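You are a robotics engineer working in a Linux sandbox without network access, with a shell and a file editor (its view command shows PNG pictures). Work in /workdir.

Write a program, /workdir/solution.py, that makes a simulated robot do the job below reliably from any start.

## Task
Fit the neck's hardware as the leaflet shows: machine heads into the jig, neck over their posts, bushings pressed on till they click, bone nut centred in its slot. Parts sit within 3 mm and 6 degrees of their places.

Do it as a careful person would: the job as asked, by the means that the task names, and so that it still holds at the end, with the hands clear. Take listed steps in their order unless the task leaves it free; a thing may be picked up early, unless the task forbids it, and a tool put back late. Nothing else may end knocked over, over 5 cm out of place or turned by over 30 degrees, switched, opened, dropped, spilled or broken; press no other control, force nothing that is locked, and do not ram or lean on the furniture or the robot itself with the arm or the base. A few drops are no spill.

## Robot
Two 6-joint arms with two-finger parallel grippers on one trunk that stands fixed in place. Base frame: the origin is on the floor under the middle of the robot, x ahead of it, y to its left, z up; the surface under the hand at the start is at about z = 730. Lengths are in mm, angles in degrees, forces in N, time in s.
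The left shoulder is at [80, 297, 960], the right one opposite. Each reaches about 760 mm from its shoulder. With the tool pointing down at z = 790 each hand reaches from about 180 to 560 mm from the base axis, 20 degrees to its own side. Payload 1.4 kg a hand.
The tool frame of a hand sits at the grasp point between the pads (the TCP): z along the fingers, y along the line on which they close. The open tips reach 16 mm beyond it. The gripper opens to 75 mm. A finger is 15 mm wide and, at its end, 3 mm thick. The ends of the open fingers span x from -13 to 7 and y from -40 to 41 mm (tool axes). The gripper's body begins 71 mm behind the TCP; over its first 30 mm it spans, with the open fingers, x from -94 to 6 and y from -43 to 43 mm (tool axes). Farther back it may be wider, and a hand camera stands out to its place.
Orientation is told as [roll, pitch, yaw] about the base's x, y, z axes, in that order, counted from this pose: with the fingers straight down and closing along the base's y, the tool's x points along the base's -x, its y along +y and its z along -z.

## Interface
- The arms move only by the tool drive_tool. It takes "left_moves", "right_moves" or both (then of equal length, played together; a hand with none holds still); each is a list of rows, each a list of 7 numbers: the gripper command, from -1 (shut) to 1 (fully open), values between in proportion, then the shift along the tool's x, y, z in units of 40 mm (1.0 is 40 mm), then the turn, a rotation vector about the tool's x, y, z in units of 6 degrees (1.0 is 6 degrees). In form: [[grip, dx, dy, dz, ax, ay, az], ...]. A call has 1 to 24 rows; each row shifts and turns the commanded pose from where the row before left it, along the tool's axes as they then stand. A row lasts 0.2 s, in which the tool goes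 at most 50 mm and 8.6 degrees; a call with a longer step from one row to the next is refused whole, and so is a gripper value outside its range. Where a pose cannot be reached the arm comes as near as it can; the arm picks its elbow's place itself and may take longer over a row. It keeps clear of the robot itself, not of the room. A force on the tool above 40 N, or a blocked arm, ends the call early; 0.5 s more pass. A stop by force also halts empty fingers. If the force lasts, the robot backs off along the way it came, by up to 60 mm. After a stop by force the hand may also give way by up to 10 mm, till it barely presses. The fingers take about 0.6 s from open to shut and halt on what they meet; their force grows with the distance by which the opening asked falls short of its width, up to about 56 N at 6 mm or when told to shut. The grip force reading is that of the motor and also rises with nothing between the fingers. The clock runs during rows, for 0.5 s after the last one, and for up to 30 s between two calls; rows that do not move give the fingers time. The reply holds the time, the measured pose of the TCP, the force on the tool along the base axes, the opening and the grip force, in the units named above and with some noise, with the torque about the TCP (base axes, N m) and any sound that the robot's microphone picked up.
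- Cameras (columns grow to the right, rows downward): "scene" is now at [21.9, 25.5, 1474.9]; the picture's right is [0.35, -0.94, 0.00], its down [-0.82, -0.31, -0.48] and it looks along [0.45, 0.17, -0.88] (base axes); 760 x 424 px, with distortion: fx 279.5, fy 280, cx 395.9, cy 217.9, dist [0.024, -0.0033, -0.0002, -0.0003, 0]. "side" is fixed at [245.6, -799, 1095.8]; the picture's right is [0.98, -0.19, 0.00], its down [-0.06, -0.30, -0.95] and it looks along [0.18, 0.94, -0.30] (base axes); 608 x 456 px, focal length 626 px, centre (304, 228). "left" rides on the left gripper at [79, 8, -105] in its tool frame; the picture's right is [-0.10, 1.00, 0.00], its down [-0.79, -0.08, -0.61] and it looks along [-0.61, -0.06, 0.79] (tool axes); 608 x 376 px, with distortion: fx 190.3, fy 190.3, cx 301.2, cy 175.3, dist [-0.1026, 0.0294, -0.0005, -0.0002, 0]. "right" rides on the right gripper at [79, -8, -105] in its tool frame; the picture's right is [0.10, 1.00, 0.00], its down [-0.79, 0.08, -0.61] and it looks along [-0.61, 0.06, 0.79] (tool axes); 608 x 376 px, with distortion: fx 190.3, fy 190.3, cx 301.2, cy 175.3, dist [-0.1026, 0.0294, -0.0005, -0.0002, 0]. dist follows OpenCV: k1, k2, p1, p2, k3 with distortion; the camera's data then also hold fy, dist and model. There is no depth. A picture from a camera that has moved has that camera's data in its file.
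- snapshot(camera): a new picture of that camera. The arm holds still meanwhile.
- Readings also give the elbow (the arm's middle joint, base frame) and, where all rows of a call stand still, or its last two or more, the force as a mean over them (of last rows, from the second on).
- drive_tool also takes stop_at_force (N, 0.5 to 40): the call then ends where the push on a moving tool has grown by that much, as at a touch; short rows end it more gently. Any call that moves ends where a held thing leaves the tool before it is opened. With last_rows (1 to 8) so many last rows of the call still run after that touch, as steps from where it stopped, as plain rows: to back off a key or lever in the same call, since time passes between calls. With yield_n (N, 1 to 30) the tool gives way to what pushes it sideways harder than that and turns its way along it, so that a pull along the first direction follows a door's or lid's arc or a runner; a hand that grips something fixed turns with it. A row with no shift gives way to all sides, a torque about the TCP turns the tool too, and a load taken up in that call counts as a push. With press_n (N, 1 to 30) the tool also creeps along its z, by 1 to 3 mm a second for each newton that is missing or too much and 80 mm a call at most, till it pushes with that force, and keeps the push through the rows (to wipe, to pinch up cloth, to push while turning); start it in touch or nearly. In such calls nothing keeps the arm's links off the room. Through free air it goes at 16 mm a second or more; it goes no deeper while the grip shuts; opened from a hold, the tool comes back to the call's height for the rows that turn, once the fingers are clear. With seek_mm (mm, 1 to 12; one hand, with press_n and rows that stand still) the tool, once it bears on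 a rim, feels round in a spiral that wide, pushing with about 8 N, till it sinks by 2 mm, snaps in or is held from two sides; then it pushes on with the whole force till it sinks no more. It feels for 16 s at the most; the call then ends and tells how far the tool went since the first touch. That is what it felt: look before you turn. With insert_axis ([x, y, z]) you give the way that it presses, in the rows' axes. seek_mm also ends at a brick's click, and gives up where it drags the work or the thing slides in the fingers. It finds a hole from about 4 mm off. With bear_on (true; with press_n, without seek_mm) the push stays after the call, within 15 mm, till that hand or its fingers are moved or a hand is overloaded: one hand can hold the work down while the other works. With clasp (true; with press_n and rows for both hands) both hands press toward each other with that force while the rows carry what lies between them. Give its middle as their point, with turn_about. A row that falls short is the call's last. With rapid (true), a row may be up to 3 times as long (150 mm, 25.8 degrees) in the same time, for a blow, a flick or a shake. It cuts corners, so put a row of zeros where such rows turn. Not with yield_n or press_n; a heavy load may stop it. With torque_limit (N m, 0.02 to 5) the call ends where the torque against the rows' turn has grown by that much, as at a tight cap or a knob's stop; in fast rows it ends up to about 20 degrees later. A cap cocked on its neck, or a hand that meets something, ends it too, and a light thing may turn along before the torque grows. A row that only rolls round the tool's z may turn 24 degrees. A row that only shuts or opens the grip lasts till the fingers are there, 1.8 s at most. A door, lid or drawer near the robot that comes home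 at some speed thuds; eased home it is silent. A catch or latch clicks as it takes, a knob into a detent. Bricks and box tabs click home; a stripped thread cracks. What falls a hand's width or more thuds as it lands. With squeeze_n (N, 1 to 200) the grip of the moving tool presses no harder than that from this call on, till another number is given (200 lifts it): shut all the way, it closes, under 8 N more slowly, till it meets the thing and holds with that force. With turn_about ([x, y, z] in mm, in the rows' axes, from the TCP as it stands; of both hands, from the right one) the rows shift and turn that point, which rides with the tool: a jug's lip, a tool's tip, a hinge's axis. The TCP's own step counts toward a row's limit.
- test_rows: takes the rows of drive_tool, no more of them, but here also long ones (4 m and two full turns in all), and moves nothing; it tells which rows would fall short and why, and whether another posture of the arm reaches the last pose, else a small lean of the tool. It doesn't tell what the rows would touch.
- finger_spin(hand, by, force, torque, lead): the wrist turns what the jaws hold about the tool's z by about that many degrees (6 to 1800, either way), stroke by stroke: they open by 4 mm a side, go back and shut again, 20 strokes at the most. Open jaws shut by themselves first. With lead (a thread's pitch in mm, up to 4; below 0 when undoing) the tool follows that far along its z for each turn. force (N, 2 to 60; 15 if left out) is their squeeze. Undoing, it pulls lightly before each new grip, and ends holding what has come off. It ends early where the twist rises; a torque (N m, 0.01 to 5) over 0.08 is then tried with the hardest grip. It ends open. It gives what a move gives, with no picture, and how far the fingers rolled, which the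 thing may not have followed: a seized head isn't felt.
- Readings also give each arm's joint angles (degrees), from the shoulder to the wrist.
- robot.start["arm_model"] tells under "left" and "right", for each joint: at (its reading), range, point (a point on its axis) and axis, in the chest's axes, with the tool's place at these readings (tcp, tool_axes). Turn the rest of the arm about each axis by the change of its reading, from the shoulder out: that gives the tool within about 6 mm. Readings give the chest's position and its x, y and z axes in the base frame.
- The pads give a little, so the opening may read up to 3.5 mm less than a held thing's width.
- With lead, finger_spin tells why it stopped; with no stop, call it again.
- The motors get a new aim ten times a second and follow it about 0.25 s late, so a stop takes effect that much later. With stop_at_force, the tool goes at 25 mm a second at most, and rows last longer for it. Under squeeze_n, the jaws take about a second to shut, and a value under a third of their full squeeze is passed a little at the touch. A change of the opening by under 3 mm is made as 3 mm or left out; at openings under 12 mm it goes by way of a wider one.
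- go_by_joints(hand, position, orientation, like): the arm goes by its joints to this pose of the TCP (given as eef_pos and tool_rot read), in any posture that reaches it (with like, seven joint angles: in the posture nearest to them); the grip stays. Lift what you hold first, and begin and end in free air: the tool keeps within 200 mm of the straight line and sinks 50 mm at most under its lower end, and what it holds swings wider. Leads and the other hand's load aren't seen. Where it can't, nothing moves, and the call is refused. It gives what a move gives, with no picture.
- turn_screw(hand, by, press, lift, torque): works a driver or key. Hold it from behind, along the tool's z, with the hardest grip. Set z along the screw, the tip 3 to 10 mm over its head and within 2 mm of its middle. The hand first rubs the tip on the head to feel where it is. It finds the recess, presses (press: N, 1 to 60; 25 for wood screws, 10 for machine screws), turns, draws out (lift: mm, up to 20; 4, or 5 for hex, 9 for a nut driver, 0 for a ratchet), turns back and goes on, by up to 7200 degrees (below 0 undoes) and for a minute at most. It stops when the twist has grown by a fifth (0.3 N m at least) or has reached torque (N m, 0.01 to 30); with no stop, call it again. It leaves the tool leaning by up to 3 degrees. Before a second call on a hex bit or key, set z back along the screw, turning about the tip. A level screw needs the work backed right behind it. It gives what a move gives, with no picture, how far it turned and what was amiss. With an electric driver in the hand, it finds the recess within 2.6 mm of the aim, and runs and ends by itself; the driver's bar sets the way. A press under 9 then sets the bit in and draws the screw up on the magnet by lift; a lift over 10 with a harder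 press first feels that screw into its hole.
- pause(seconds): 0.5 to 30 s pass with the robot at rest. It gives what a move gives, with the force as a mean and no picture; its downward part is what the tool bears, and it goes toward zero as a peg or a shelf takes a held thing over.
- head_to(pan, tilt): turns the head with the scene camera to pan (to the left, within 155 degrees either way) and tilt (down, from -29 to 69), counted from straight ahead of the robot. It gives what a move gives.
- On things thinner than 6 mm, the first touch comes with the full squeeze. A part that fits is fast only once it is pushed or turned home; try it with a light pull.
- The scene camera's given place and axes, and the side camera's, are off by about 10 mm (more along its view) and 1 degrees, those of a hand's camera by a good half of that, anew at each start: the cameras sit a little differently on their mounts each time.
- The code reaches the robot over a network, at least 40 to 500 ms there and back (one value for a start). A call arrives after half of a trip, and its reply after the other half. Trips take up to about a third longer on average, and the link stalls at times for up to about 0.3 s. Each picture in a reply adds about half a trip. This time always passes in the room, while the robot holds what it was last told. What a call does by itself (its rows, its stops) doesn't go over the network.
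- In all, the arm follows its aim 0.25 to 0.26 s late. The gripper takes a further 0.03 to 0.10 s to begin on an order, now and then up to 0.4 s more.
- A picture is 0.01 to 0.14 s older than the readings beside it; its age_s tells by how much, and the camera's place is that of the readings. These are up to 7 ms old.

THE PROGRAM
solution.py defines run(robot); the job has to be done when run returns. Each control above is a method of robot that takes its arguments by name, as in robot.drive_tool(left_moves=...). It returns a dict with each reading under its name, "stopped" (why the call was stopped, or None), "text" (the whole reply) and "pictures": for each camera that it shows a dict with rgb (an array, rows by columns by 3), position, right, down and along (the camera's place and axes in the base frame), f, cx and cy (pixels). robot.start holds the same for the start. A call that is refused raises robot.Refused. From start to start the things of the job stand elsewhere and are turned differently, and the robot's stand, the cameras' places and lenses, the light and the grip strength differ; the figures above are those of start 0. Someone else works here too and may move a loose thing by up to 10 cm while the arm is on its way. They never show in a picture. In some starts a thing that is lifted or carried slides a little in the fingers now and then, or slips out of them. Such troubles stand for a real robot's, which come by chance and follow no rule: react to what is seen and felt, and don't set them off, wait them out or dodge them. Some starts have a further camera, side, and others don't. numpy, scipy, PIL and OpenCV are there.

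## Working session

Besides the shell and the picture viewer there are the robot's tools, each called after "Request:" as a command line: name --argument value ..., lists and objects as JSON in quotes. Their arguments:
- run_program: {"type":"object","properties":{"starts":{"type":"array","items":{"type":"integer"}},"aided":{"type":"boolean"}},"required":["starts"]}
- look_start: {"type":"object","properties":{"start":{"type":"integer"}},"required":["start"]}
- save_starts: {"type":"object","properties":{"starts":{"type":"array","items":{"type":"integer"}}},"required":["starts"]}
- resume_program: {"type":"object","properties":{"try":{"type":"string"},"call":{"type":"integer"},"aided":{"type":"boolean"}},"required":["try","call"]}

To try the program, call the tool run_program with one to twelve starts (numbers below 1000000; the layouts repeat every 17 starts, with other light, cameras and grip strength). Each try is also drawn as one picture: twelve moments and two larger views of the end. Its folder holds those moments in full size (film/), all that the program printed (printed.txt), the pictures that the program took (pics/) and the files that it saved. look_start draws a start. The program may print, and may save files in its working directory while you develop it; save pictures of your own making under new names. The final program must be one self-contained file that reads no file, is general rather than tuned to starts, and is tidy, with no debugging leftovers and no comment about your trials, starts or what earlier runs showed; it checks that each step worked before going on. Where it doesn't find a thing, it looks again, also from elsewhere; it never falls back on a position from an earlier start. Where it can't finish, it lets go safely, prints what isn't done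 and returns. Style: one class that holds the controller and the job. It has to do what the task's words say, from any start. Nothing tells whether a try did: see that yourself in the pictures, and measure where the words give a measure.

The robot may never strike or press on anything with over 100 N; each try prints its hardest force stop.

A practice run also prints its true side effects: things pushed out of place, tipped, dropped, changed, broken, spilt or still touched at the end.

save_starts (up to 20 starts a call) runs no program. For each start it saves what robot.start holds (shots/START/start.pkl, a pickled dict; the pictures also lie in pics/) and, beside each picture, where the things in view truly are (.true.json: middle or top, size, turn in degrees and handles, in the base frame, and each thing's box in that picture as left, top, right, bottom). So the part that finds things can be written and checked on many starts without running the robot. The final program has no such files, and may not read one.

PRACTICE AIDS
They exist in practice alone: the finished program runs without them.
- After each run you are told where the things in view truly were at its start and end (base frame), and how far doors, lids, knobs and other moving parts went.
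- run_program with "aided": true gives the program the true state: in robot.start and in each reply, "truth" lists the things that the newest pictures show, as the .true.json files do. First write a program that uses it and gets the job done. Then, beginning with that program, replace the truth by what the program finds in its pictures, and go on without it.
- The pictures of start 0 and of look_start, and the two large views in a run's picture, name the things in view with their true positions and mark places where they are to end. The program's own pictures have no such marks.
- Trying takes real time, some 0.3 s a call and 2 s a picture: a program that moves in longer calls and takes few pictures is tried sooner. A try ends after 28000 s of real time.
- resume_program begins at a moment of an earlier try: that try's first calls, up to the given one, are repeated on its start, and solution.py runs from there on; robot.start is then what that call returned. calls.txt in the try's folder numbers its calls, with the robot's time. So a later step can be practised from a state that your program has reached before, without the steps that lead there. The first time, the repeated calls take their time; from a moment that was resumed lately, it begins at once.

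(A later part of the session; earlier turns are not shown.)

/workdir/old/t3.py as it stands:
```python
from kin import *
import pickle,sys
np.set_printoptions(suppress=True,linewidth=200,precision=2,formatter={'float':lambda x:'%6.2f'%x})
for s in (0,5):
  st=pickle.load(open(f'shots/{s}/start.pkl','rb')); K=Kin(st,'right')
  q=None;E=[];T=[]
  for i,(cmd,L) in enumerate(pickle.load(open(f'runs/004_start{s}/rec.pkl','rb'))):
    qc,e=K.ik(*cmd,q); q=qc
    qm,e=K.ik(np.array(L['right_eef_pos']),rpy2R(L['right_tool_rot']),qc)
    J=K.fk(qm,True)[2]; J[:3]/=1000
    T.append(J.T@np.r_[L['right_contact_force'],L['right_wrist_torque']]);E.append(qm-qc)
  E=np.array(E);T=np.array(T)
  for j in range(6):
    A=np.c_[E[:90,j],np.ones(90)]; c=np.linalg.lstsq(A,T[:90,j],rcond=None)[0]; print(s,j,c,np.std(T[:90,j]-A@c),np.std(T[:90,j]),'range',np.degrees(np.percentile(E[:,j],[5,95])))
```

```bash
cd /workdir && cat src/g_plan.py src/e_motion.py; cat dev/ov.py; cat dev/drop.py dev/r3.py
```

```text
    # ---- planning

    def effort(self, hand, poses):
        """How hard each pose is for an arm; infinite out of its reach."""
        cost = np.full(poses.shape[:-2], np.inf)
        near = np.linalg.norm((poses[..., :3, 3] - hand.pivots[0])[..., :2], axis=-1) < 680
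        if near.any():
            q, miss = self.solve(hand, poses[near])
            q = q / DEG
            cost[near] = np.where(miss < 0.5, (np.maximum(65 - q[:, 2], 0) / 13) ** 2 + ((q[:, 4] - 90) / 40) ** 2
                                  + (q[:, 5] / 75) ** 2 + ((q[:, 1] - 30) / 50) ** 2, np.inf)
        return cost

    def in_reach(self, hand, *goals):
        """Asks the robot whether a hand can go to these poses, each of them from above."""
        aim, rows = hand.aim, []
        for stop in (flat(z=height) @ goal for goal in goals for height in (60, 0, 60)):
            stop = self.nominal_tool(hand, self.solve(hand, stop)[0])[0]
            rows.append([hand.grip] + (untwist(invert(aim) @ stop) / spread(40, 6)).tolist())
            aim = stop
        try:
            return "robot's body" not in self.robot.test_rows(**{hand.name + "_moves": rows})["text"]
        except self.robot.Refused:
            return True

    def easiest(self, hands, poses, awkward):
        """The hand and the one of these poses that go best together, or twice None."""
        for index in cheapest(np.array([self.effort(hand, poses) for hand in hands]) + awkward):
            if self.in_reach(hands[index[0]], poses[index[1:]]):
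                return hands[index[0]], poses[index[1:]]
        return None, None

    def clashes(self, part, poses):
        """For each tool pose at a part, whether the hand would meet another thing, open or as it closes."""
        gripper, hit = gripper_shape(part.opening, with_camera=True), np.zeros(len(poses), bool)
        corners = np.vstack([gripper.corners, gripper_shape(part.kind.width[1]).corners])
        for thing in self.things:
            seen = invert(poses) @ self.place(thing)
            if thing is part or thing is part.parent is self.neck or not len(poses):
                continue
            points = thing.form.points[np.linalg.norm(carry(seen[0], thing.form.points), axis=1) < 170]
            if len(points) and thing is not self.board:
                hit |= (distance(gripper, carry(seen, points[::1 + len(points) // 250])) < 2.5).any(-1)
            if len(points) or thing is self.board:
                hit |= (distance(thing.form, carry(invert(seen), corners)) < 0.5).any(-1)
        return hit

    def free_spots(self, part, keep_clear, tipped=np.eye(4)):
        """Places on the felt to put a part down at, each with the yaws at which it fits there."""
        cell, half = 3.0, np.array(BOARD_HALF) + 45
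        x, y = (np.arange(-size, size, cell) for size in half)
        bare = np.abs(heights(self.obstacles(part) + self.taken_spots + keep_clear, grid_of(x, y))[0]) < 1
        room = cv2.distanceTransform(bare.astype("u1"), cv2.DIST_L2, 5) * cell
        footprints = carry(flat(yaw=YAWS) @ tipped, part.form.corners)[..., :2]
        for row in np.arange(-330, 331, 45.0):
            spots = grid_of(np.arange(-150, 151, 10.0), np.array([row]))[0]
            cells = ((spots[:, None, None, :2] + footprints + half) / cell + 0.5).astype(int)
            fits = room[cells[..., 1], cells[..., 0]].min(-1) > 14
            best = np.argmax(fits.sum(1) - np.abs(carry(self.place(self.board), spots)[:, 0] - 380) / 15)
            if fits[best].any():
                yield flat(*spots[best]), fits[best]

    def plan(self, part, base, seat, keep_clear=None):
        """The next carry of a part on its way to a seat on a base: hand, grip, and base and pose to end at.

        With shapes to keep clear, or if it does not stand level, it goes to a free place on the felt."""
        sort, hands = part.kind, self.hands[:1] if part is self.neck else self.hands

        def efforts(frame):
            """By the part's turn at this pose, hand, grip's yaw and grip's tilt."""
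            plain = np.array([self.effort(hand, frame @ sort.grips) for hand in hands])
            return np.array([np.roll(plain, -k, 1) for k in range(len(YAWS))])

        start = efforts(self.place(part))[0] / 2 + sort.awkward / 3
        able = np.isfinite(start).any(0)
        able[able] = ~self.clashes(part, self.place(part) @ sort.grips[able])
        start[:, ~able] = np.inf
        final = efforts(self.place(base) @ seat) + sort.awkward
        final[~sort.turns] = np.inf
        aside = keep_clear or part is not self.neck and lean_of(self.between(self.board, part)[0]) > 4
        targets, costs = [(base, seat)], [start + final + (np.inf if aside else 0)]
        if costs[0].min() > RELAY_COST + 1 and part is not self.neck:
            for spot, fits in self.free_spots(part, keep_clear or []):
                there = efforts(self.place(self.board) @ spot) / 2 + sort.awkward / 3
                onward = np.where(fits, np.minimum((there + final.min(0)).min((1, 2, 3)), 50), np.inf)
                targets.append((self.board, spot))
                costs.append(start + there + onward[:, None, None, None] + RELAY_COST)
        for target, k, h, *g in cheapest(np.array(costs)):
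            frame, local = targets[target][0], targets[target][1] @ flat(yaw=YAWS[k])
            grip = sort.grips[tuple(g)]
            begin, end = self.place(part) @ grip, self.place(frame) @ local @ grip
            if not (target and self.clashes(part, end[None])[0]) and self.in_reach(hands[h], begin, end):
                return hands[h], grip, frame, local
        part.opening = min(sort.opening, sort.width[1] + 5)   # it may be hemmed in
        raise RuntimeError("no way to carry a %s" % part.name)

    # ---- the arms: readings and kinematics

    def pose_read(self, hand):
        axes = Rotation.from_euler("xyz", self.reply[hand.name + "_tool_rot"], degrees=True).as_matrix()
        return pose(self.reply[hand.name + "_eef_pos"], axes @ attitude(0, 0))

    def joints_read(self, hand):
        """The joint readings, refined by the finer reading of the tool's place."""
        q = np.array(self.reply[hand.name + "_joint angles"])[JOINTS] * DEG
        place, jacobian = self.nominal_tool(hand, q)
        weigh = 0.035 * DEG / spread(0.1, 0.1)
        rows, error = jacobian * weigh[:, None], gap(self.pose_read(hand), place) * weigh
        return q + np.linalg.solve(rows.T @ rows + np.eye(6), rows.T @ error)

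    def opening(self, hand):
        return self.reply[hand.name + "_gripper_width"]

    @staticmethod
    def nominal_tool(hand, q):
        """The tool's pose as the robot reads it at these joint angles, and its Jacobian."""
        place, ways, pivots = pose(q[..., :3] * 0), [], []
        for axis, pivot, angle in zip(hand.axes, hand.pivots, np.moveaxis(q - hand.zero, -1, 0)):
            ways.append(place[..., :3, :3] @ axis)
            pivots.append(carry(place, pivot))
            axes = turn(angle[..., None] * axis)
            place = place @ pose(pivot - axes @ pivot, axes)
        place = place @ hand.home
        columns = np.concatenate([np.cross(ways, place[..., :3, 3] - pivots), ways], -1)
        return place, np.moveaxis(columns, 0, -1)

    def true_tool(self, hand, q):
        """The tool's pose with the arm's errors, its Jacobian, and the terms of the joints' errors."""
        levers = self.nominal_tool(hand, q)[1][..., 2, :] / 400
        terms = np.stack([np.ones_like(q), q - EASY_POSTURE, levers], -2)
        place, jacobian = self.nominal_tool(hand, q + (terms * hand.errors[12:].reshape(3, 6)).sum(-2))
        place = twist(hand.errors[6:12]) @ place
        place = pose(place[..., :3, 3] + hand.errors[:3], turn(hand.errors[3:6]) @ place[..., :3, :3])
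        return place, jacobian, terms

    def solve(self, hand, goal, q=None):
        """Joint angles for poses, well inside their limits, and by how much they miss them."""
        if q is None:
            way = goal[..., :3, 3] - hand.pivots[0]
            q = np.zeros(goal.shape[:-2] + (6,)) + EASY_POSTURE
            heading = np.arctan2(way[..., 1], way[..., 0])
            q[..., 0] = heading * hand.axes[0, 2]
            q[..., 5] = wrap(heading / DEG - yaw_of(goal) + 180) * DEG * hand.axes[0, 2]
        low, high = (hand.limits + np.array([5, -5]) * DEG).T
        low[2] = STRAIGHTEST_ELBOW
        weigh = spread(1, 200 / DEG)
        q = np.clip(q, low, high)
        for _ in range(8):
            place, jacobian, _ = self.true_tool(hand, q)
            error, rows = (gap(goal, place) * weigh)[..., None], jacobian * weigh[:, None]
            miss = np.linalg.norm(error[..., 0], axis=-1)
            if miss.max() < 0.02:
                break
            step, free = np.zeros(q.shape), np.ones(q.shape)
            for _ in range(2):
                part = rows * free[..., None, :]
                normal = part.swapaxes(-1, -2) @ part + np.eye(6) * (1 + 20 * miss[..., None, None])
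                step += np.linalg.solve(normal, part.swapaxes(-1, -2) @ (error - rows @ step[..., None]))[..., 0]
                free = (q + step > low) & (q + step < high)
                step = np.clip(step, low - q, high - q)
            q = q + step / np.maximum(1, np.abs(step).max(-1, keepdims=True) / 0.7)
        return q, miss

    def point_jacobian(self, hand, point):
        """How a point of the tool moves and turns with the joints."""
        place, jacobian, _ = self.true_tool(hand, hand.q)
        return adjoint(pose(-place[:3, :3] @ point)) @ jacobian

    def lead_terms(self, hand, q, way):
        """A joint's command has to lead it by these terms times the unknowns in hand.lead.

        They stand for each joint's offset, an offset of the aim, the load, and each joint's friction."""
        jacobian = self.nominal_tool(hand, q)[1]
        friction = FRICTION + FRICTION_BY_REACH * np.abs(jacobian[2])
        return np.c_[np.eye(6), np.linalg.inv(jacobian)[:, :3], jacobian[2] / STIFFNESS,
                     np.diag(way * friction)]

    def lead(self, hand, q, way=0.0):
        """The command that leaves the arm at q, after its joints have moved this way."""
        return q + self.lead_terms(hand, q, way) @ hand.lead

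    # ---- the arms: moving

    def take(self, reply):
        """Takes in new readings. What is known of an arm's local errors fades as it moves."""
        self.reply = reply
        self.click_heard |= any(line.startswith("heard") and ("snap" in line or "click" in line)
                                for line in reply["text"].splitlines())
        for hand in self.hands:
            before, hand.q = hand.q, self.joints_read(hand)
            travel = np.linalg.norm((hand.q - before) * [450, 450, 350, 240, 240, 100])
            if travel < 0.5:
                continue
            keep, local = np.exp(-(travel + 3) / 100), slice(hand.slot.start, hand.slot.start + 6)
            hand.errors[:6] *= keep
            self.cover[local] *= keep
            self.cover[:, local] *= keep
            self.cover[local, local] += np.diag(WANDER ** 2 * (1 - keep ** 2))
            hand.lead_cover += np.diag(LEAD_DRIFT ** 2 * travel / 300)

    def rows_to(self, hand, goal, aim, longest=1.0):
        """Rows of drive_tool from one commanded pose to another."""
        whole = untwist(invert(aim) @ goal)
        count = 1 + int(max(np.linalg.norm(whole[:3]) / 48, np.linalg.norm(whole[3:]) / 8.3 / DEG) / longest)
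        rows = []
        for left in range(count, 0, -1):
            step = untwist(invert(aim) @ goal) / left
            aim = aim @ twist(step)
            rows.append([hand.grip] + (step / spread(40, 6)).tolist())
        return rows

    def command(self, hand, path, rapid=False):
        """Plays joint commands, about one a row. Tells whether all of them ran."""
        rows = []
        for goal in self.nominal_tool(hand, np.clip(path, *hand.limits.T))[0]:
            rows += self.rows_to(hand, goal, hand.aim, 3 if rapid else 1)
            hand.aim = goal
        for first in range(0, len(rows), 24):
            self.take(self.robot.drive_tool(rapid=rapid, **{hand.name + "_moves": rows[first:first + 24]}))
            if self.reply["stopped"] or "out of reach" in self.reply["text"]:
                self.take_aim(hand)
                return False
        return True

    def take_aim(self, hand):
        """Sets the commanded pose to the present one, so that it is known again."""
        hand.aim = self.pose_read(hand)
        try:
            self.take(self.robot.go_by_joints(hand=hand.name, position=self.reply[hand.name + "_eef_pos"],
                                              orientation=self.reply[hand.name + "_tool_rot"]))
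        except self.robot.Refused:
            hand.lead_cover[6:9, 6:9] += np.eye(3) * 3.0 ** 2

    def follow(self, hand, path, in_free_air=True):
        """Goes through joint postures and ends at rest. Learns from where the arm ends."""
        commands, way, run, last = [], np.zeros(6), np.zeros(6), hand.q
        for q in path:
            change = np.where(np.abs(q - last) > 0.12 * DEG, q - last, 0)
            run = np.where(change * way < 0, 0, run) + np.abs(change)
            way, last = np.where(change != 0, np.sign(change), way), last + change
            commands.append(self.lead(hand, q, way))
        if not self.command(hand, commands + commands[-1:] * 3 + [self.lead(hand, path[-1])]) and in_free_air:
            raise RuntimeError("the %s arm was stopped: %s" % (hand.name, self.reply["stopped"]))
        short, terms = path[-1] - hand.q, self.lead_terms(hand, path[-1], way)
        moved = (run > 0.8 * DEG) & (np.abs(short) < 2.5 * DEG) & in_free_air
        noise = (np.eye(6) * (0.14 * DEG) ** 2 + terms[:, 6:9] @ terms[:, 6:9].T * 0.7 ** 2)[moved][:, moved]
        link = hand.lead_cover @ terms[moved].T
        gain = link @ np.linalg.inv(terms[moved] @ link + noise)
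        hand.lead += gain @ short[moved]
        hand.lead_cover -= gain @ link.T

    def line(self, hand, q, goal, step):
        """Joint postures along a straight way from a posture to a pose, slower at the ends."""
        start, end = self.true_tool(hand, q)[0], self.solve(hand, goal)[0]
        way = gap(self.true_tool(hand, end)[0], start)
        count = 2 + int(max(np.linalg.norm(way[:3]) / step, np.abs(end - q).max() / (0.25 * step * DEG)))
        share = (1 - np.cos(np.arange(1, count + 1) / count * np.pi))[:, None] / 2
        guess = q + (end - q) * share
        axes = (turn(way[3:] * share) @ start[:3, :3] if np.abs(end - q)[5] < 60 * DEG
                else self.true_tool(hand, guess)[0][:, :3, :3])
        return list(self.solve(hand, pose(start[:3, 3] + way[:3] * share, axes), guess)[0][:-1]) + [end]

    def move(self, hand, *goals, step=25.0):
        path = [hand.q]
        for goal in goals:
            path += self.line(hand, path[-1], goal, step)
        self.follow(hand, path[1:])

    def rise(self, hand, height):
        self.move(hand, flat(z=height) @ self.place(hand), step=6.0)

    def travel(self, hand, goal):
        """Goes to a pose, high enough to pass over everything on the board."""
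        stops = [self.place(hand), goal]
        if np.abs(gap(*stops)[[0, 1, 5]] / [30, 30, 0.3]).max() < 1:
            return self.move(hand, goal, step=15.0)
        lacks = [self.place(self.board)[2, 3] + TRAVEL_HEIGHT - stop[2, 3] for stop in stops]
        return self.move(hand, *[flat(z=lack) @ stop for lack, stop in zip(lacks, stops) if lack > 3], goal)

    def park(self, hand):
        goal = pose(hand.pivots[0] * [0, 1.4, 1] + [330, 0, 10], attitude(hand.pivots[0][1] / 15, 0))
        if np.linalg.norm(gap(goal, self.place(hand))[:3]) > 40:
            self.travel(hand, goal)

    def over(self, hand, goal, height):
        """The pose from which the shoulder alone lowers the hand by this much to a goal."""
        q = self.solve(hand, goal)[0]
        q[1] += height / self.true_tool(hand, q)[1][2, 1]
        return self.true_tool(hand, q)[0]

    def steer(self, hand, goal, point):
        """Turns of the shoulder and the wrist that give a point of the tool its place and yaw in a goal."""
        now, used, change = self.place(hand), [1, 3, 4, 5], np.zeros(6)
        jacobian = self.point_jacobian(hand, point)[[0, 1, 2, 5]]
        error = gap(goal @ pose(point), now @ pose(point))[[0, 1, 2, 5]]
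        for _ in range(3):
            change[used] += np.linalg.solve(jacobian[:, used], error)
            error = gap(goal @ pose(point), self.true_tool(hand, hand.q + change)[0] @ pose(point))[[0, 1, 2, 5]]
        return change

    def trim(self, hand, goal, point, tolerance):
        """Nudges the wrist till the shoulder's arc leads a point of the tool to its goal.

        Tells how far off it was at first, in mm."""
        offs = []
        for _ in range(8):
            change = self.steer(hand, goal, point) * [0, 0, 0, 1, 1, 1]
            effect = np.linalg.norm(self.point_jacobian(hand, point)[:2], axis=0)
            off = np.abs(change) * np.maximum(effect, 30)
            offs.append(np.linalg.norm(off))
            if off.max() < tolerance:
                break
            way, before = np.sign(change) * (off > 0.7 * tolerance), hand.q
            side = (way > 0).astype(int), np.arange(6)
            kick = way * (hand.kick[side] + np.minimum(np.abs(change), 2 * DEG) / KICK_YIELD)
            if not self.command(hand, self.lead(hand, hand.q) + np.outer([1, 0, 0], kick)):
                raise RuntimeError("the %s wrist was stopped" % hand.name)
            short = way * (np.clip(change, -2 * DEG, 2 * DEG) - (hand.q - before))
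            share = 0.6 / (1 + np.abs(change) / (0.5 * DEG))
            hand.kick[side] = np.clip(hand.kick[side] + share * short / KICK_YIELD, 0.5 * DEG, 2.5 * DEG)
        if offs[-1] > 5:
            raise RuntimeError("the %s wrist does not follow" % hand.name)
        return offs[0]

    def lower(self, hand, goal, point, beyond=0.0, in_free_air=True):
        """Lowers a point of the tool to its height in a goal by the shoulder, then straight on down."""
        change = self.steer(hand, goal, point) * [0, 1, 0, 0, 0, 0]
        count = 2 + int(abs(change[1]) / (0.4 * DEG))
        path = [hand.q + change * share for share in np.arange(1, count + 1) / count]
        if beyond:
            path += self.line(hand, path[-1], flat(z=-beyond) @ self.true_tool(hand, path[-1])[0], 4.0)
        self.follow(hand, path, in_free_air)

    def push(self, hand, point, force):
        """Presses straight down with a point of the tool, so briefly that the arm does not count as blocked."""
        strain = -force * self.point_jacobian(hand, point)[2] / STIFFNESS
        rest = self.lead(hand, hand.q)
        strain += self.lead(hand, hand.q, np.sign(strain) * np.minimum(np.abs(strain) / DEG, 1)) - rest
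        self.command(hand, rest + np.outer([0.2, 0.4, 0.6, 1, 1, 0.6, 0.3, 0, 0], strain), rapid=True)

    def set_fingers(self, hand, opening):
        hand.grip = float(np.clip(opening / 37.5 - 1, -1, 1))
        self.take(self.robot.drive_tool(**{hand.name + "_moves": [[hand.grip] + [0.0] * 6] * 3}))

exec(open('/workdir/dev/off.py').read())
def truth_at(j,key,xy):
    T=min([t for t in j.truth if key in t['name']],key=lambda t:np.linalg.norm(t['centre'][:2]-np.array(xy)))
    return T,carry(invert(flat(*j.bc,739)),T['centre'])
def crop(j,v,part,r,size=(60,48),k=6,text=''):
    p=carry(j.between(v.camera,part)[0],part.form.points.mean(0));u=project(v.lens,p)
    im=cv2.resize(cv2.getRectSubPix(np.ascontiguousarray(v.lens['rgb'][...,::-1]),size,tuple(map(float,u))),None,fx=k,fy=k,interpolation=cv2.INTER_CUBIC)
    if r is not None and r.lesson is not None:
        for q,h in zip(r.pixels,r.hits):
            w=(q-u+(np.array(size)-1)/2+.5)*k;cv2.circle(im,(int(w[0]),int(w[1])),2,(0,0,255) if h>.5 else (255,0,0),-1)
    cv2.putText(im,text,(3,12),0,.45,(0,255,255));return im
def sheet(ims,cols,f='/workdir/v/a.png'):
    while len(ims)%cols: ims.append(ims[0]*0)
    cv2.imwrite(f,np.vstack([np.hstack(ims[i:i+cols]) for i in range(0,len(ims),cols)]))
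def big(j,v): j.track(v,*[t for t in(j.board,j.jig,j.neck) if t.found])
MAXSEARCH=30
MAXTROUBLE=30
DROP={'machine head':0.25,'bushing':0.4,'nut':0}
class Dev(Dev):
    drop=None
    def travel(s,hand,goal):
        held=[p for p in s.parts if p.parent is hand and p is not s.neck]
        rng=np.random.RandomState(int(s.reply['time_s']*10)+s.calls)
        if held and rng.rand()<DROP[held[0].name] and not getattr(held[0],'dropped',0) and not getattr(s,'clearing',0): s.drop=held[0],rng.rand()
        super().travel(hand,goal)
    def empty_hands(s):
        s.clearing=1
        try: super().empty_hands()
        finally: s.clearing=0
    def command(s,hand,path,rapid=False):
        if not s.drop: return super().command(hand,path,rapid)
        (part,u),s.drop=s.drop,None
        rows=[];aims=[]
        for goal in s.nominal_tool(hand,np.clip(path,*hand.limits.T))[0]:
            r=s.rows_to(hand,goal,hand.aim);rows+=r;hand.aim=goal
        k=int(min(4+u*(len(rows)-10),21));rows=rows[:k+2]
        for r in rows[k:]: r[0]=(s.opening(hand)+14)/37.5-1
        s.take(s.robot.drive_tool(**{hand.name+'_moves':rows}));s.set_fingers(hand,0);s.take_aim(hand)
        part.dropped=1;s.fell=part
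        P('DROPPED',nm(part),'row',k,desc(s.between(s.board,part)[0]))
        raise RuntimeError('dropped')
    def look_down_at(s,*a,**k):
        v=super().look_down_at(*a,**k)
        if getattr(s,'fell',None) is not None and v is not None:
            p,s.fell=s.fell,None;s.stations=0
            P('LANDED',nm(p),'view',v.n,s.versus(p))
        s.stations=getattr(s,'stations',-99)+1
        if s.stations>7 and any(not p.found for p in s.parts): raise KeyError('not found in 7 stations')
        return v
    def search(s,parts,near=None):
        s.stations=0 if near is not None else -99;super().search(parts,near)
def script(j):
    j.work();j.finish();P('FINISHED')
CAND={348.0:'048_start124/im/c175.pkl',828.0:'048_start125/im/c386.pkl'}
MAXSEARCH=10
MAXTROUBLE=8
_run=run
def run(robot):
    global RESUME
    RESUME=CAND[min(CAND,key=lambda t:abs(t-robot.start['time_s']))];_run(robot)
def script(j):
    j.troubles=j.searches=0
    j.work();j.finish();P('FINISHED')
```

```bash
cd /workdir && cat dev/dbg.py | head -150; cat dev/off.py; cat dev/brass2.py; cat /tmp/t3.py
```

```text
import pickle,time,os,traceback
np.set_printoptions(suppress=True,linewidth=220,precision=2)
LOG=open('log.txt','w')
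def P(*a): print(*a,file=LOG,flush=True)
def six(v): return np.r_[v[:3],v[3:]/DEG].round(2)
def desc(t): return f"[{t[0,3]:.1f} {t[1,3]:.1f} {t[2,3]:.1f} y{yaw_of(t):.1f} l{lean_of(t):.1f}]"
def tdesc(t): return f"[{t[0,3]:.1f} {t[1,3]:.1f} {t[2,3]:.1f} y{wrap(yaw_of(t)+180):.0f} t{np.arcsin(t[2,0]*-1)/DEG:.0f}]"
CONST={k:globals()[k] for k in('HEAD','BUSHING','NUT','NECK','TREBLE','BASS')}
CONST.update({'S%d'%i:s for i,(f,s) in enumerate(HEAD_SEATS)})
CONST.update(NS=NUT_IN_SLOT,BF=BUSHING.forms[0],NF=NUT.forms[0],KF=NECK.forms[0],JF=jig_shape(),OF=board_shape())
CONST.update(HA=HEAD_ANYHOW,HAF=HEAD_ANYHOW.forms[0],BA=BUSHING_ANYHOW,BAF=BUSHING_ANYHOW.forms[0],HS=HEAD_ON_SIDE,BS=BUSHING_ON_SIDE,BT=BUSHING_ON_TOP,BSF=BUSHING_ON_SIDE.forms[0],BTF=BUSHING_ON_TOP.forms[0],**{'HS%d'%i:f for i,f in enumerate(HEAD_ON_SIDE.forms)})
class Pk(pickle.Pickler):
    def persistent_id(s,o):
        if isinstance(o,(SimpleNamespace,np.ndarray)):
            for k,v in CONST.items():
                if v is o: return k
class Up(pickle.Unpickler):
    def persistent_load(s,k): return CONST[k]
def save(o,f): Pk(open(f,'wb')).dump(o)
def load(f):
    d=Up(open(f,'rb')).load();d['state'].setdefault('taken_spots',[])
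    for n in d['state']['nodes']:
        if not hasattr(n,'faint'): n.faint=False
        if hasattr(n,'kind') and not hasattr(n,'opening'): n.opening=n.kind.opening
    return d
def nm(n): return n.name[:4].replace('mach','treb' if n.form is TREBLE else 'bass')+str(n.number)+{id(HEAD_ON_SIDE):'/side',id(BUSHING_ON_SIDE):'/side',id(BUSHING_ON_TOP):'/top',id(BUSHING_ANYHOW):'/any',id(HEAD_ANYHOW):'/any'}.get(id(getattr(n,'kind',0)),'')
class Counted:
    def __init__(s,robot,job): s._r,s._j=robot,job;s.start=robot.start;s.Refused=robot.Refused
    def __getattr__(s,k):
        def f(**a):
            s._j.calls+=1;t=time.time();r=getattr(s._r,k)(**a);s._j.spent[k]=s._j.spent.get(k,0)+np.array([1,time.time()-t])
            if r.get('truth') and k=='snapshot': s._j.truth=r['truth']
            return r
        return f
class Dev(Job):
    def __init__(s,robot):
        s.n=0;s.truth=robot.start.get('truth');s.calls=0;s.spent={};s.setup(robot);super().__init__(s.robot);s.jig.form=CONST['JF'];s.board.form=CONST['OF']
    def new_node(s,*a,**k):
        n=super().new_node(*a,**k);n.number=len(s.nodes)-1;return n
    def setup(s,robot): s.t0=time.process_time();os.makedirs('im',exist_ok=True);s.cur=None;s.robot=Counted(robot,s)
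    def snap(s): return dict({k:v for k,v in vars(s).items() if k not in('robot','cur','t0','trouble')},reply=dict(s.reply,pictures=None,truth=None))
    def flush(s):
        if s.cur is not None: cv2.imwrite(f'im/{s.cur.n:03d}.jpg',s.cur.draw[...,::-1],[1,88])
    def view(s,camera,lens=None):
        s.flush();v=super().view(camera,lens);v.n=s.n;s.n+=1;v.draw=cv2.resize(v.lens['rgb'],None,fx=2,fy=2,interpolation=cv2.INTER_CUBIC);s.cur=v
        P(f'VIEW {v.n} {camera.name} t={s.reply["time_s"]} call={s.calls} cpu={time.process_time()-s.t0:.0f}',tdesc(s.place(camera.parent)))
        save(dict(lens=v.lens,cam=camera.number,state=s.snap()),f'im/{v.n:03d}.pkl')
        return v
    def match(s,view,nodes,*a,**k):
        r=super().match(view,nodes,*a,**k)
        if r.lesson is not None:
            s.last=r.pixels,r.hits
            P('    match',*[nm(n) for n in nodes],r.share.round(2),r.length.round(0),'surp %.1f'%r.surprise,six(r.lesson[2][:6]))
        else: P('    match',*[nm(n) for n in nodes],'unseen')
        s.lessons=getattr(view,'lessons',[])+[r];view.lessons=s.lessons
        return r
    def learn(s,*a):
        for r in getattr(s.cur,'lessons',[]):
            if r.lesson is not None and r.lesson[0] is a[0]:
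                for u,h in zip(r.pixels,r.hits): cv2.circle(s.cur.draw,(int((u[0]*2+.5)*8),int((u[1]*2+.5)*8)),7,(255,0,0) if h>.5 else (0,0,255),-1,cv2.LINE_AA,3)
        s.lessons=None;super().learn(*a)
    def snap(s): return dict({k:v for k,v in vars(s).items() if k not in('robot','cur','t0','trouble','lessons','last')},reply=dict(s.reply,pictures=None,truth=None))
    def take(s,reply):
        super().take(reply)
        x=[l for l in reply['text'].split('\n') if l and not l.startswith(('left_','right_','time_s','chest','head pan','left joints','right joints','stops so far'))]
        if x or reply['stopped']: P('   !!',reply['stopped'],x)
    def versus(s,p):
        if not s.truth: return ''
        key={'machine head':'machine','bushing':'bushing','nut':'nut','neck':'neck','jig':'jig'}[p.name]
        mid={'machine':[16,2 if p.form is TREBLE else -2,18.5],'bushing':[0,0,5],'nut':[0,0,5],'neck':[0,240.2,12.5],'jig':[0,249.2,19]}[key]
        c=carry(s.place(p),mid);b=[t for t in s.truth if 'board' in t['name']]
        if b: s.bc=b[0]['centre'][:2]
        if hasattr(s,'bc'): c=carry(flat(*s.bc,739)@invert(s.place(s.board)),c)
        T=sorted([t for t in s.truth if key in t['name']],key=lambda t:np.linalg.norm(t['centre']-c))
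        return f"err {(c-T[0]['centre']).round(1)} true {T[0]['name'][:4]} {T[0]['centre']} y{T[0]['yaw']} l{T[0]['tilt']}" if T else 'not shown'
    def track(s,view,*things,**k):
        r=super().track(view,*things,**k)
        if len(things)==1 and things[0] is not s.board: P('     ',nm(things[0]),r,desc(s.between(s.board,things[0])[0]),s.versus(things[0]))
        elif s.neck.parent in s.hands or s.watcher: P('      neck',desc(s.between(s.jig,s.neck)[0]),s.versus(s.neck))
        return r
    def choose(s,view,part,*a,**k):
        r=super().choose(view,part,*a,**k);P('   choose',nm(part),r,desc(part.local),s.versus(part) if r else '');return r
    def is_bare(s,*a):
        r=super().is_bare(*a);P('   bare',r);return r
    def find_brass(s,view,part,*a):
        r=super().find_brass(view,part,*a);P('   brass',nm(part),r,desc(part.local),s.versus(part) if r else '');return r
    def find_blot(s,view,part,*a):
        r=super().find_blot(view,part,*a);P('   blot',nm(part),r,desc(part.local),s.versus(part) if r else '');return r
    def lies_on_its_side(s,view,part,point):
        r=super().lies_on_its_side(view,part,point);P('   outline',nm(part),r,desc(part.local),s.versus(part) if r else point.round());return r
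    def follow(s,hand,path,*a,**k):
        super().follow(hand,path,*a,**k);P('    moved',len(path),'short',((path[-1]-hand.q)/DEG).round(2),gap(s.true_tool(hand,path[-1])[0],s.place(hand))[:3].round(1),'F',s.reply[hand.name+'_contact_force'])
    def command(s,hand,path,rapid=False):
        q=hand.q;r=super().command(hand,path,rapid)
        if len(path)==3: print(*((path[0]-path[1])/DEG).round(2)[3:],*((hand.q-q)/DEG).round(2)[3:],*(q/DEG).round()[3:],hand.name,file=open('kicks.txt','a'))
        return r
    def trim(s,hand,goal,point,tol):
        c=s.calls;r=super().trim(hand,goal,point,tol);ch=s.steer(hand,goal,point)*[0,0,0,1,1,1]
        P(f'    trim {r:.1f} ->',(s.point_jacobian(hand,point)[:2]@ch).round(2),'yaw %.2f'%(ch[5]/DEG),s.calls-c,'kicks',(hand.kick[:,3:]/DEG).ravel().round(1));return r
    def plan(s,part,base,seat,*a,**k):
        t=time.process_time();r=super().plan(part,base,seat,*a,**k)
        P('PLAN',nm(part),desc(s.place(part)),r[0].name,'from',tdesc(s.place(part)@r[1]),'to',nm(r[2]),tdesc(s.place(r[2])@r[3]@r[1]),'cpu %.1f'%(time.process_time()-t));return r
    def mark(s,tag):
        P(f'MARK {tag} call={s.calls} t={s.reply["time_s"]}');save(dict(state=s.snap()),f'im/c{s.calls}.pkl')
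    def carry_on(s,part,base,seat,*a,**k):
        s.mark('carry');r=super().carry_on(part,base,seat,*a,**k);P('CARRIED',nm(part),r);return r
    def logged(s,f):
        try: return f()
        except RuntimeError as e:
            P('TROUBLE',e,'call',s.calls,'view',s.n-1);s.mark('trouble');s.troubles=getattr(s,'troubles',0)+1
            if s.troubles>=globals().get('MAXTROUBLE',99): raise KeyError('too much trouble: %s'%e)
            raise
    def persist(s,step): super().persist(lambda:s.logged(step))
    def find_lost(s): s.logged(super().find_lost)
    def empty_hands(s): s.logged(super().empty_hands)
    def draw_jig_near(s):
        s.mark('draw');r=super().draw_jig_near();P('DRAWN',r,desc(s.jig.local),s.versus(s.jig));return r
    def nut_is_centred(s,hand):
        a=s.nut.local[:3,3].round(1);r=super().nut_is_centred(hand);T=s.truth or [];true=np.nan
        b=[t['centre'][:2] for t in T if 'bushing' in t['name']]
        if len(b)==6:
            n,k=([t['centre'][:2] for t in T if key in t['name']][0] for key in('nut','neck'))
            m=np.mean(b,0);w=np.array(k)-m;w/=np.linalg.norm(w);true=(np.array(n)-m)@[w[1],-w[0]]
        P('GAUGE',r,a,s.nut.local[:3,3].round(1),'true %.1f'%true);return r
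    def set_down(s,hand,part,*a): P('SETDOWN',nm(part),tdesc(s.place(hand)));super().set_down(hand,part,*a);P('   set down',tdesc(s.place(hand)))
    def stand_up(s,part): s.mark('stand');P('STANDUP',nm(part),desc(part.local),s.versus(part));super().stand_up(part)
    def survey(s):
        super().survey()
        for p in s.things[1:]: P('FOUND',nm(p),desc(p.local),s.versus(p))
    def search(s,parts,near=None):
        s.searches=getattr(s,'searches',0)+1
        if s.searches>globals().get('MAXSEARCH',3): raise KeyError('too many searches')
        P('SEARCH',near);super().search(parts,near)
    def press(s,b):
        s.mark('press');r=super().press(b);P('PRESSED',nm(b),s.versus(b));return r
    def push(s,hand,point,force):
        a=s.place(hand);super().push(hand,point,force);P('   push',force,(hand.q/DEG).round(),tdesc(a),'moved',six(gap(s.place(hand)@pose(point),a@pose(point))),'click',s.click_heard)
    def release(s,hand,part,base):
        P('   release',nm(part),'on',nm(base),desc(s.between(base,part)[0]),'w',s.opening(hand));super().release(hand,part,base)
    def set_fingers(s,hand,o):
        super().set_fingers(hand,o);P('    fingers',o,'->',s.opening(hand))
    def attach(s,node,parent):
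        super().attach(node,parent)
        if parent is not None and parent.errors is not None: P('   in hand',nm(node),carry(node.local,carry(node.kind.grips[0,0],node.kind.pad))-node.kind.pad)
def run(robot):
    if 'RESUME' in globals():
        j=Dev.__new__(Dev);vars(j).update(load('/workdir/runs/'+RESUME)['state']);j.setup(robot);j.spent={}
    else: j=Dev(robot)
    try: script(j)
    except (KeyError,RuntimeError) as e: P('GAVE UP',traceback.format_exc()[-900:]);print('gave up',e)
import sys,pickle,json,glob,os
os.makedirs('/tmp/off',exist_ok=True)
sys.path.insert(0,'/workdir');import mk;src=mk.source(True)
os.chdir('/tmp/off');exec(src)
class Fake:
    class Refused(Exception): pass
    def __init__(s,start): s.start=start
def from_start(k):
    st=pickle.load(open(f'/workdir/shots/{k}/start.pkl','rb'));j=Dev(Fake(st));j.truth=json.load(open(f'/workdir/shots/{k}/pics/000_scene.true.json'))['things'];return j
def from_view(f):
    d=load('/workdir/runs/'+f);j=Dev.__new__(Dev);vars(j).update(d['state']);j.setup(Fake({}))
    if 'lens' not in d: return j,None
    v=j.view(j.nodes[d['cam']],d['lens']);return j,v
exec(open('/workdir/dev/ov.py').read())
P=lambda *a:None
for n,st in ((104,(-7,43,0)),(105,(-30,70,0)),(106,(70,0,0)),(107,(-30,-60,0))):
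    j,v=from_view('048_start125/im/%03d.pkl'%n);big(j,v);b=[p for p in j.bushings if not p.found][0]
    print(n,j.find_brass(v,b,st,110),desc(b.local))
ims=[];cnt=0
for run in sorted(glob.glob('/workdir/runs/04[58]_*')):
    F=sorted(glob.glob(run+'/im/[0-9]*.pkl'))
    if len(F)<100 or '125' in run or '109' in run: continue
    for f in F[10::4]:
        j,v=from_view(f[14:])
        if v.camera.parent is None or any(p.parent in j.hands for p in j.parts) or not all(p.found for p in j.parts): continue
        h=j.between(j.board,v.camera.parent)[0]
        if h[2,3]<75: continue
        big(j,v);b=j.new_part(BUSHING);cnt+=1;st=carry(h,(0,0,h[2,3]))*[1,1,0]
        if j.find_brass(v,b,st,110): ims.append(crop(j,v,b,None,(60,48),4,f[18:-4].replace('/im','')+' %.0f'%b.local[2,3]))
print(cnt,len(ims))
if ims: sheet(ims[:24],8)
exec(open('/workdir/dev/ov.py').read())
P=lambda *a:None
def at(f,xyz,size=(130,90),k=4):
    j,v=from_view(f)
    p=carry(invert(flat(*j.bc,739)),xyz)
    u=project(v.lens,carry(j.between(v.camera,j.board)[0],p))
    im=cv2.resize(cv2.getRectSubPix(np.ascontiguousarray(v.lens['rgb'][...,::-1]),size,tuple(map(float,u))),None,fx=k,fy=k,interpolation=cv2.INTER_CUBIC)
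    T=min(j.truth,key=lambda t:np.linalg.norm(np.array(t['centre'])-xyz));print(f,T)
    cv2.putText(im,f,(3,12),0,.45,(0,255,255));return im
if __name__=='__main__':
  ims=[at('054_start%d/im/%03d.pkl'%(s,n),np.array(c,float)) for s,n,c in
     ((141,44,(582,-145,770)),(142,11,(432,-32,752)),(143,11,(516,259,757)),(145,17,(426,-50,747)),(150,26,(488,-118,746)),(146,98,(558,-40,785)),(148,100,(516,-17,785)),(149,65,(556,-71,784)),(147,86,(493,-16,744)))]
  sheet(ims,3)
```

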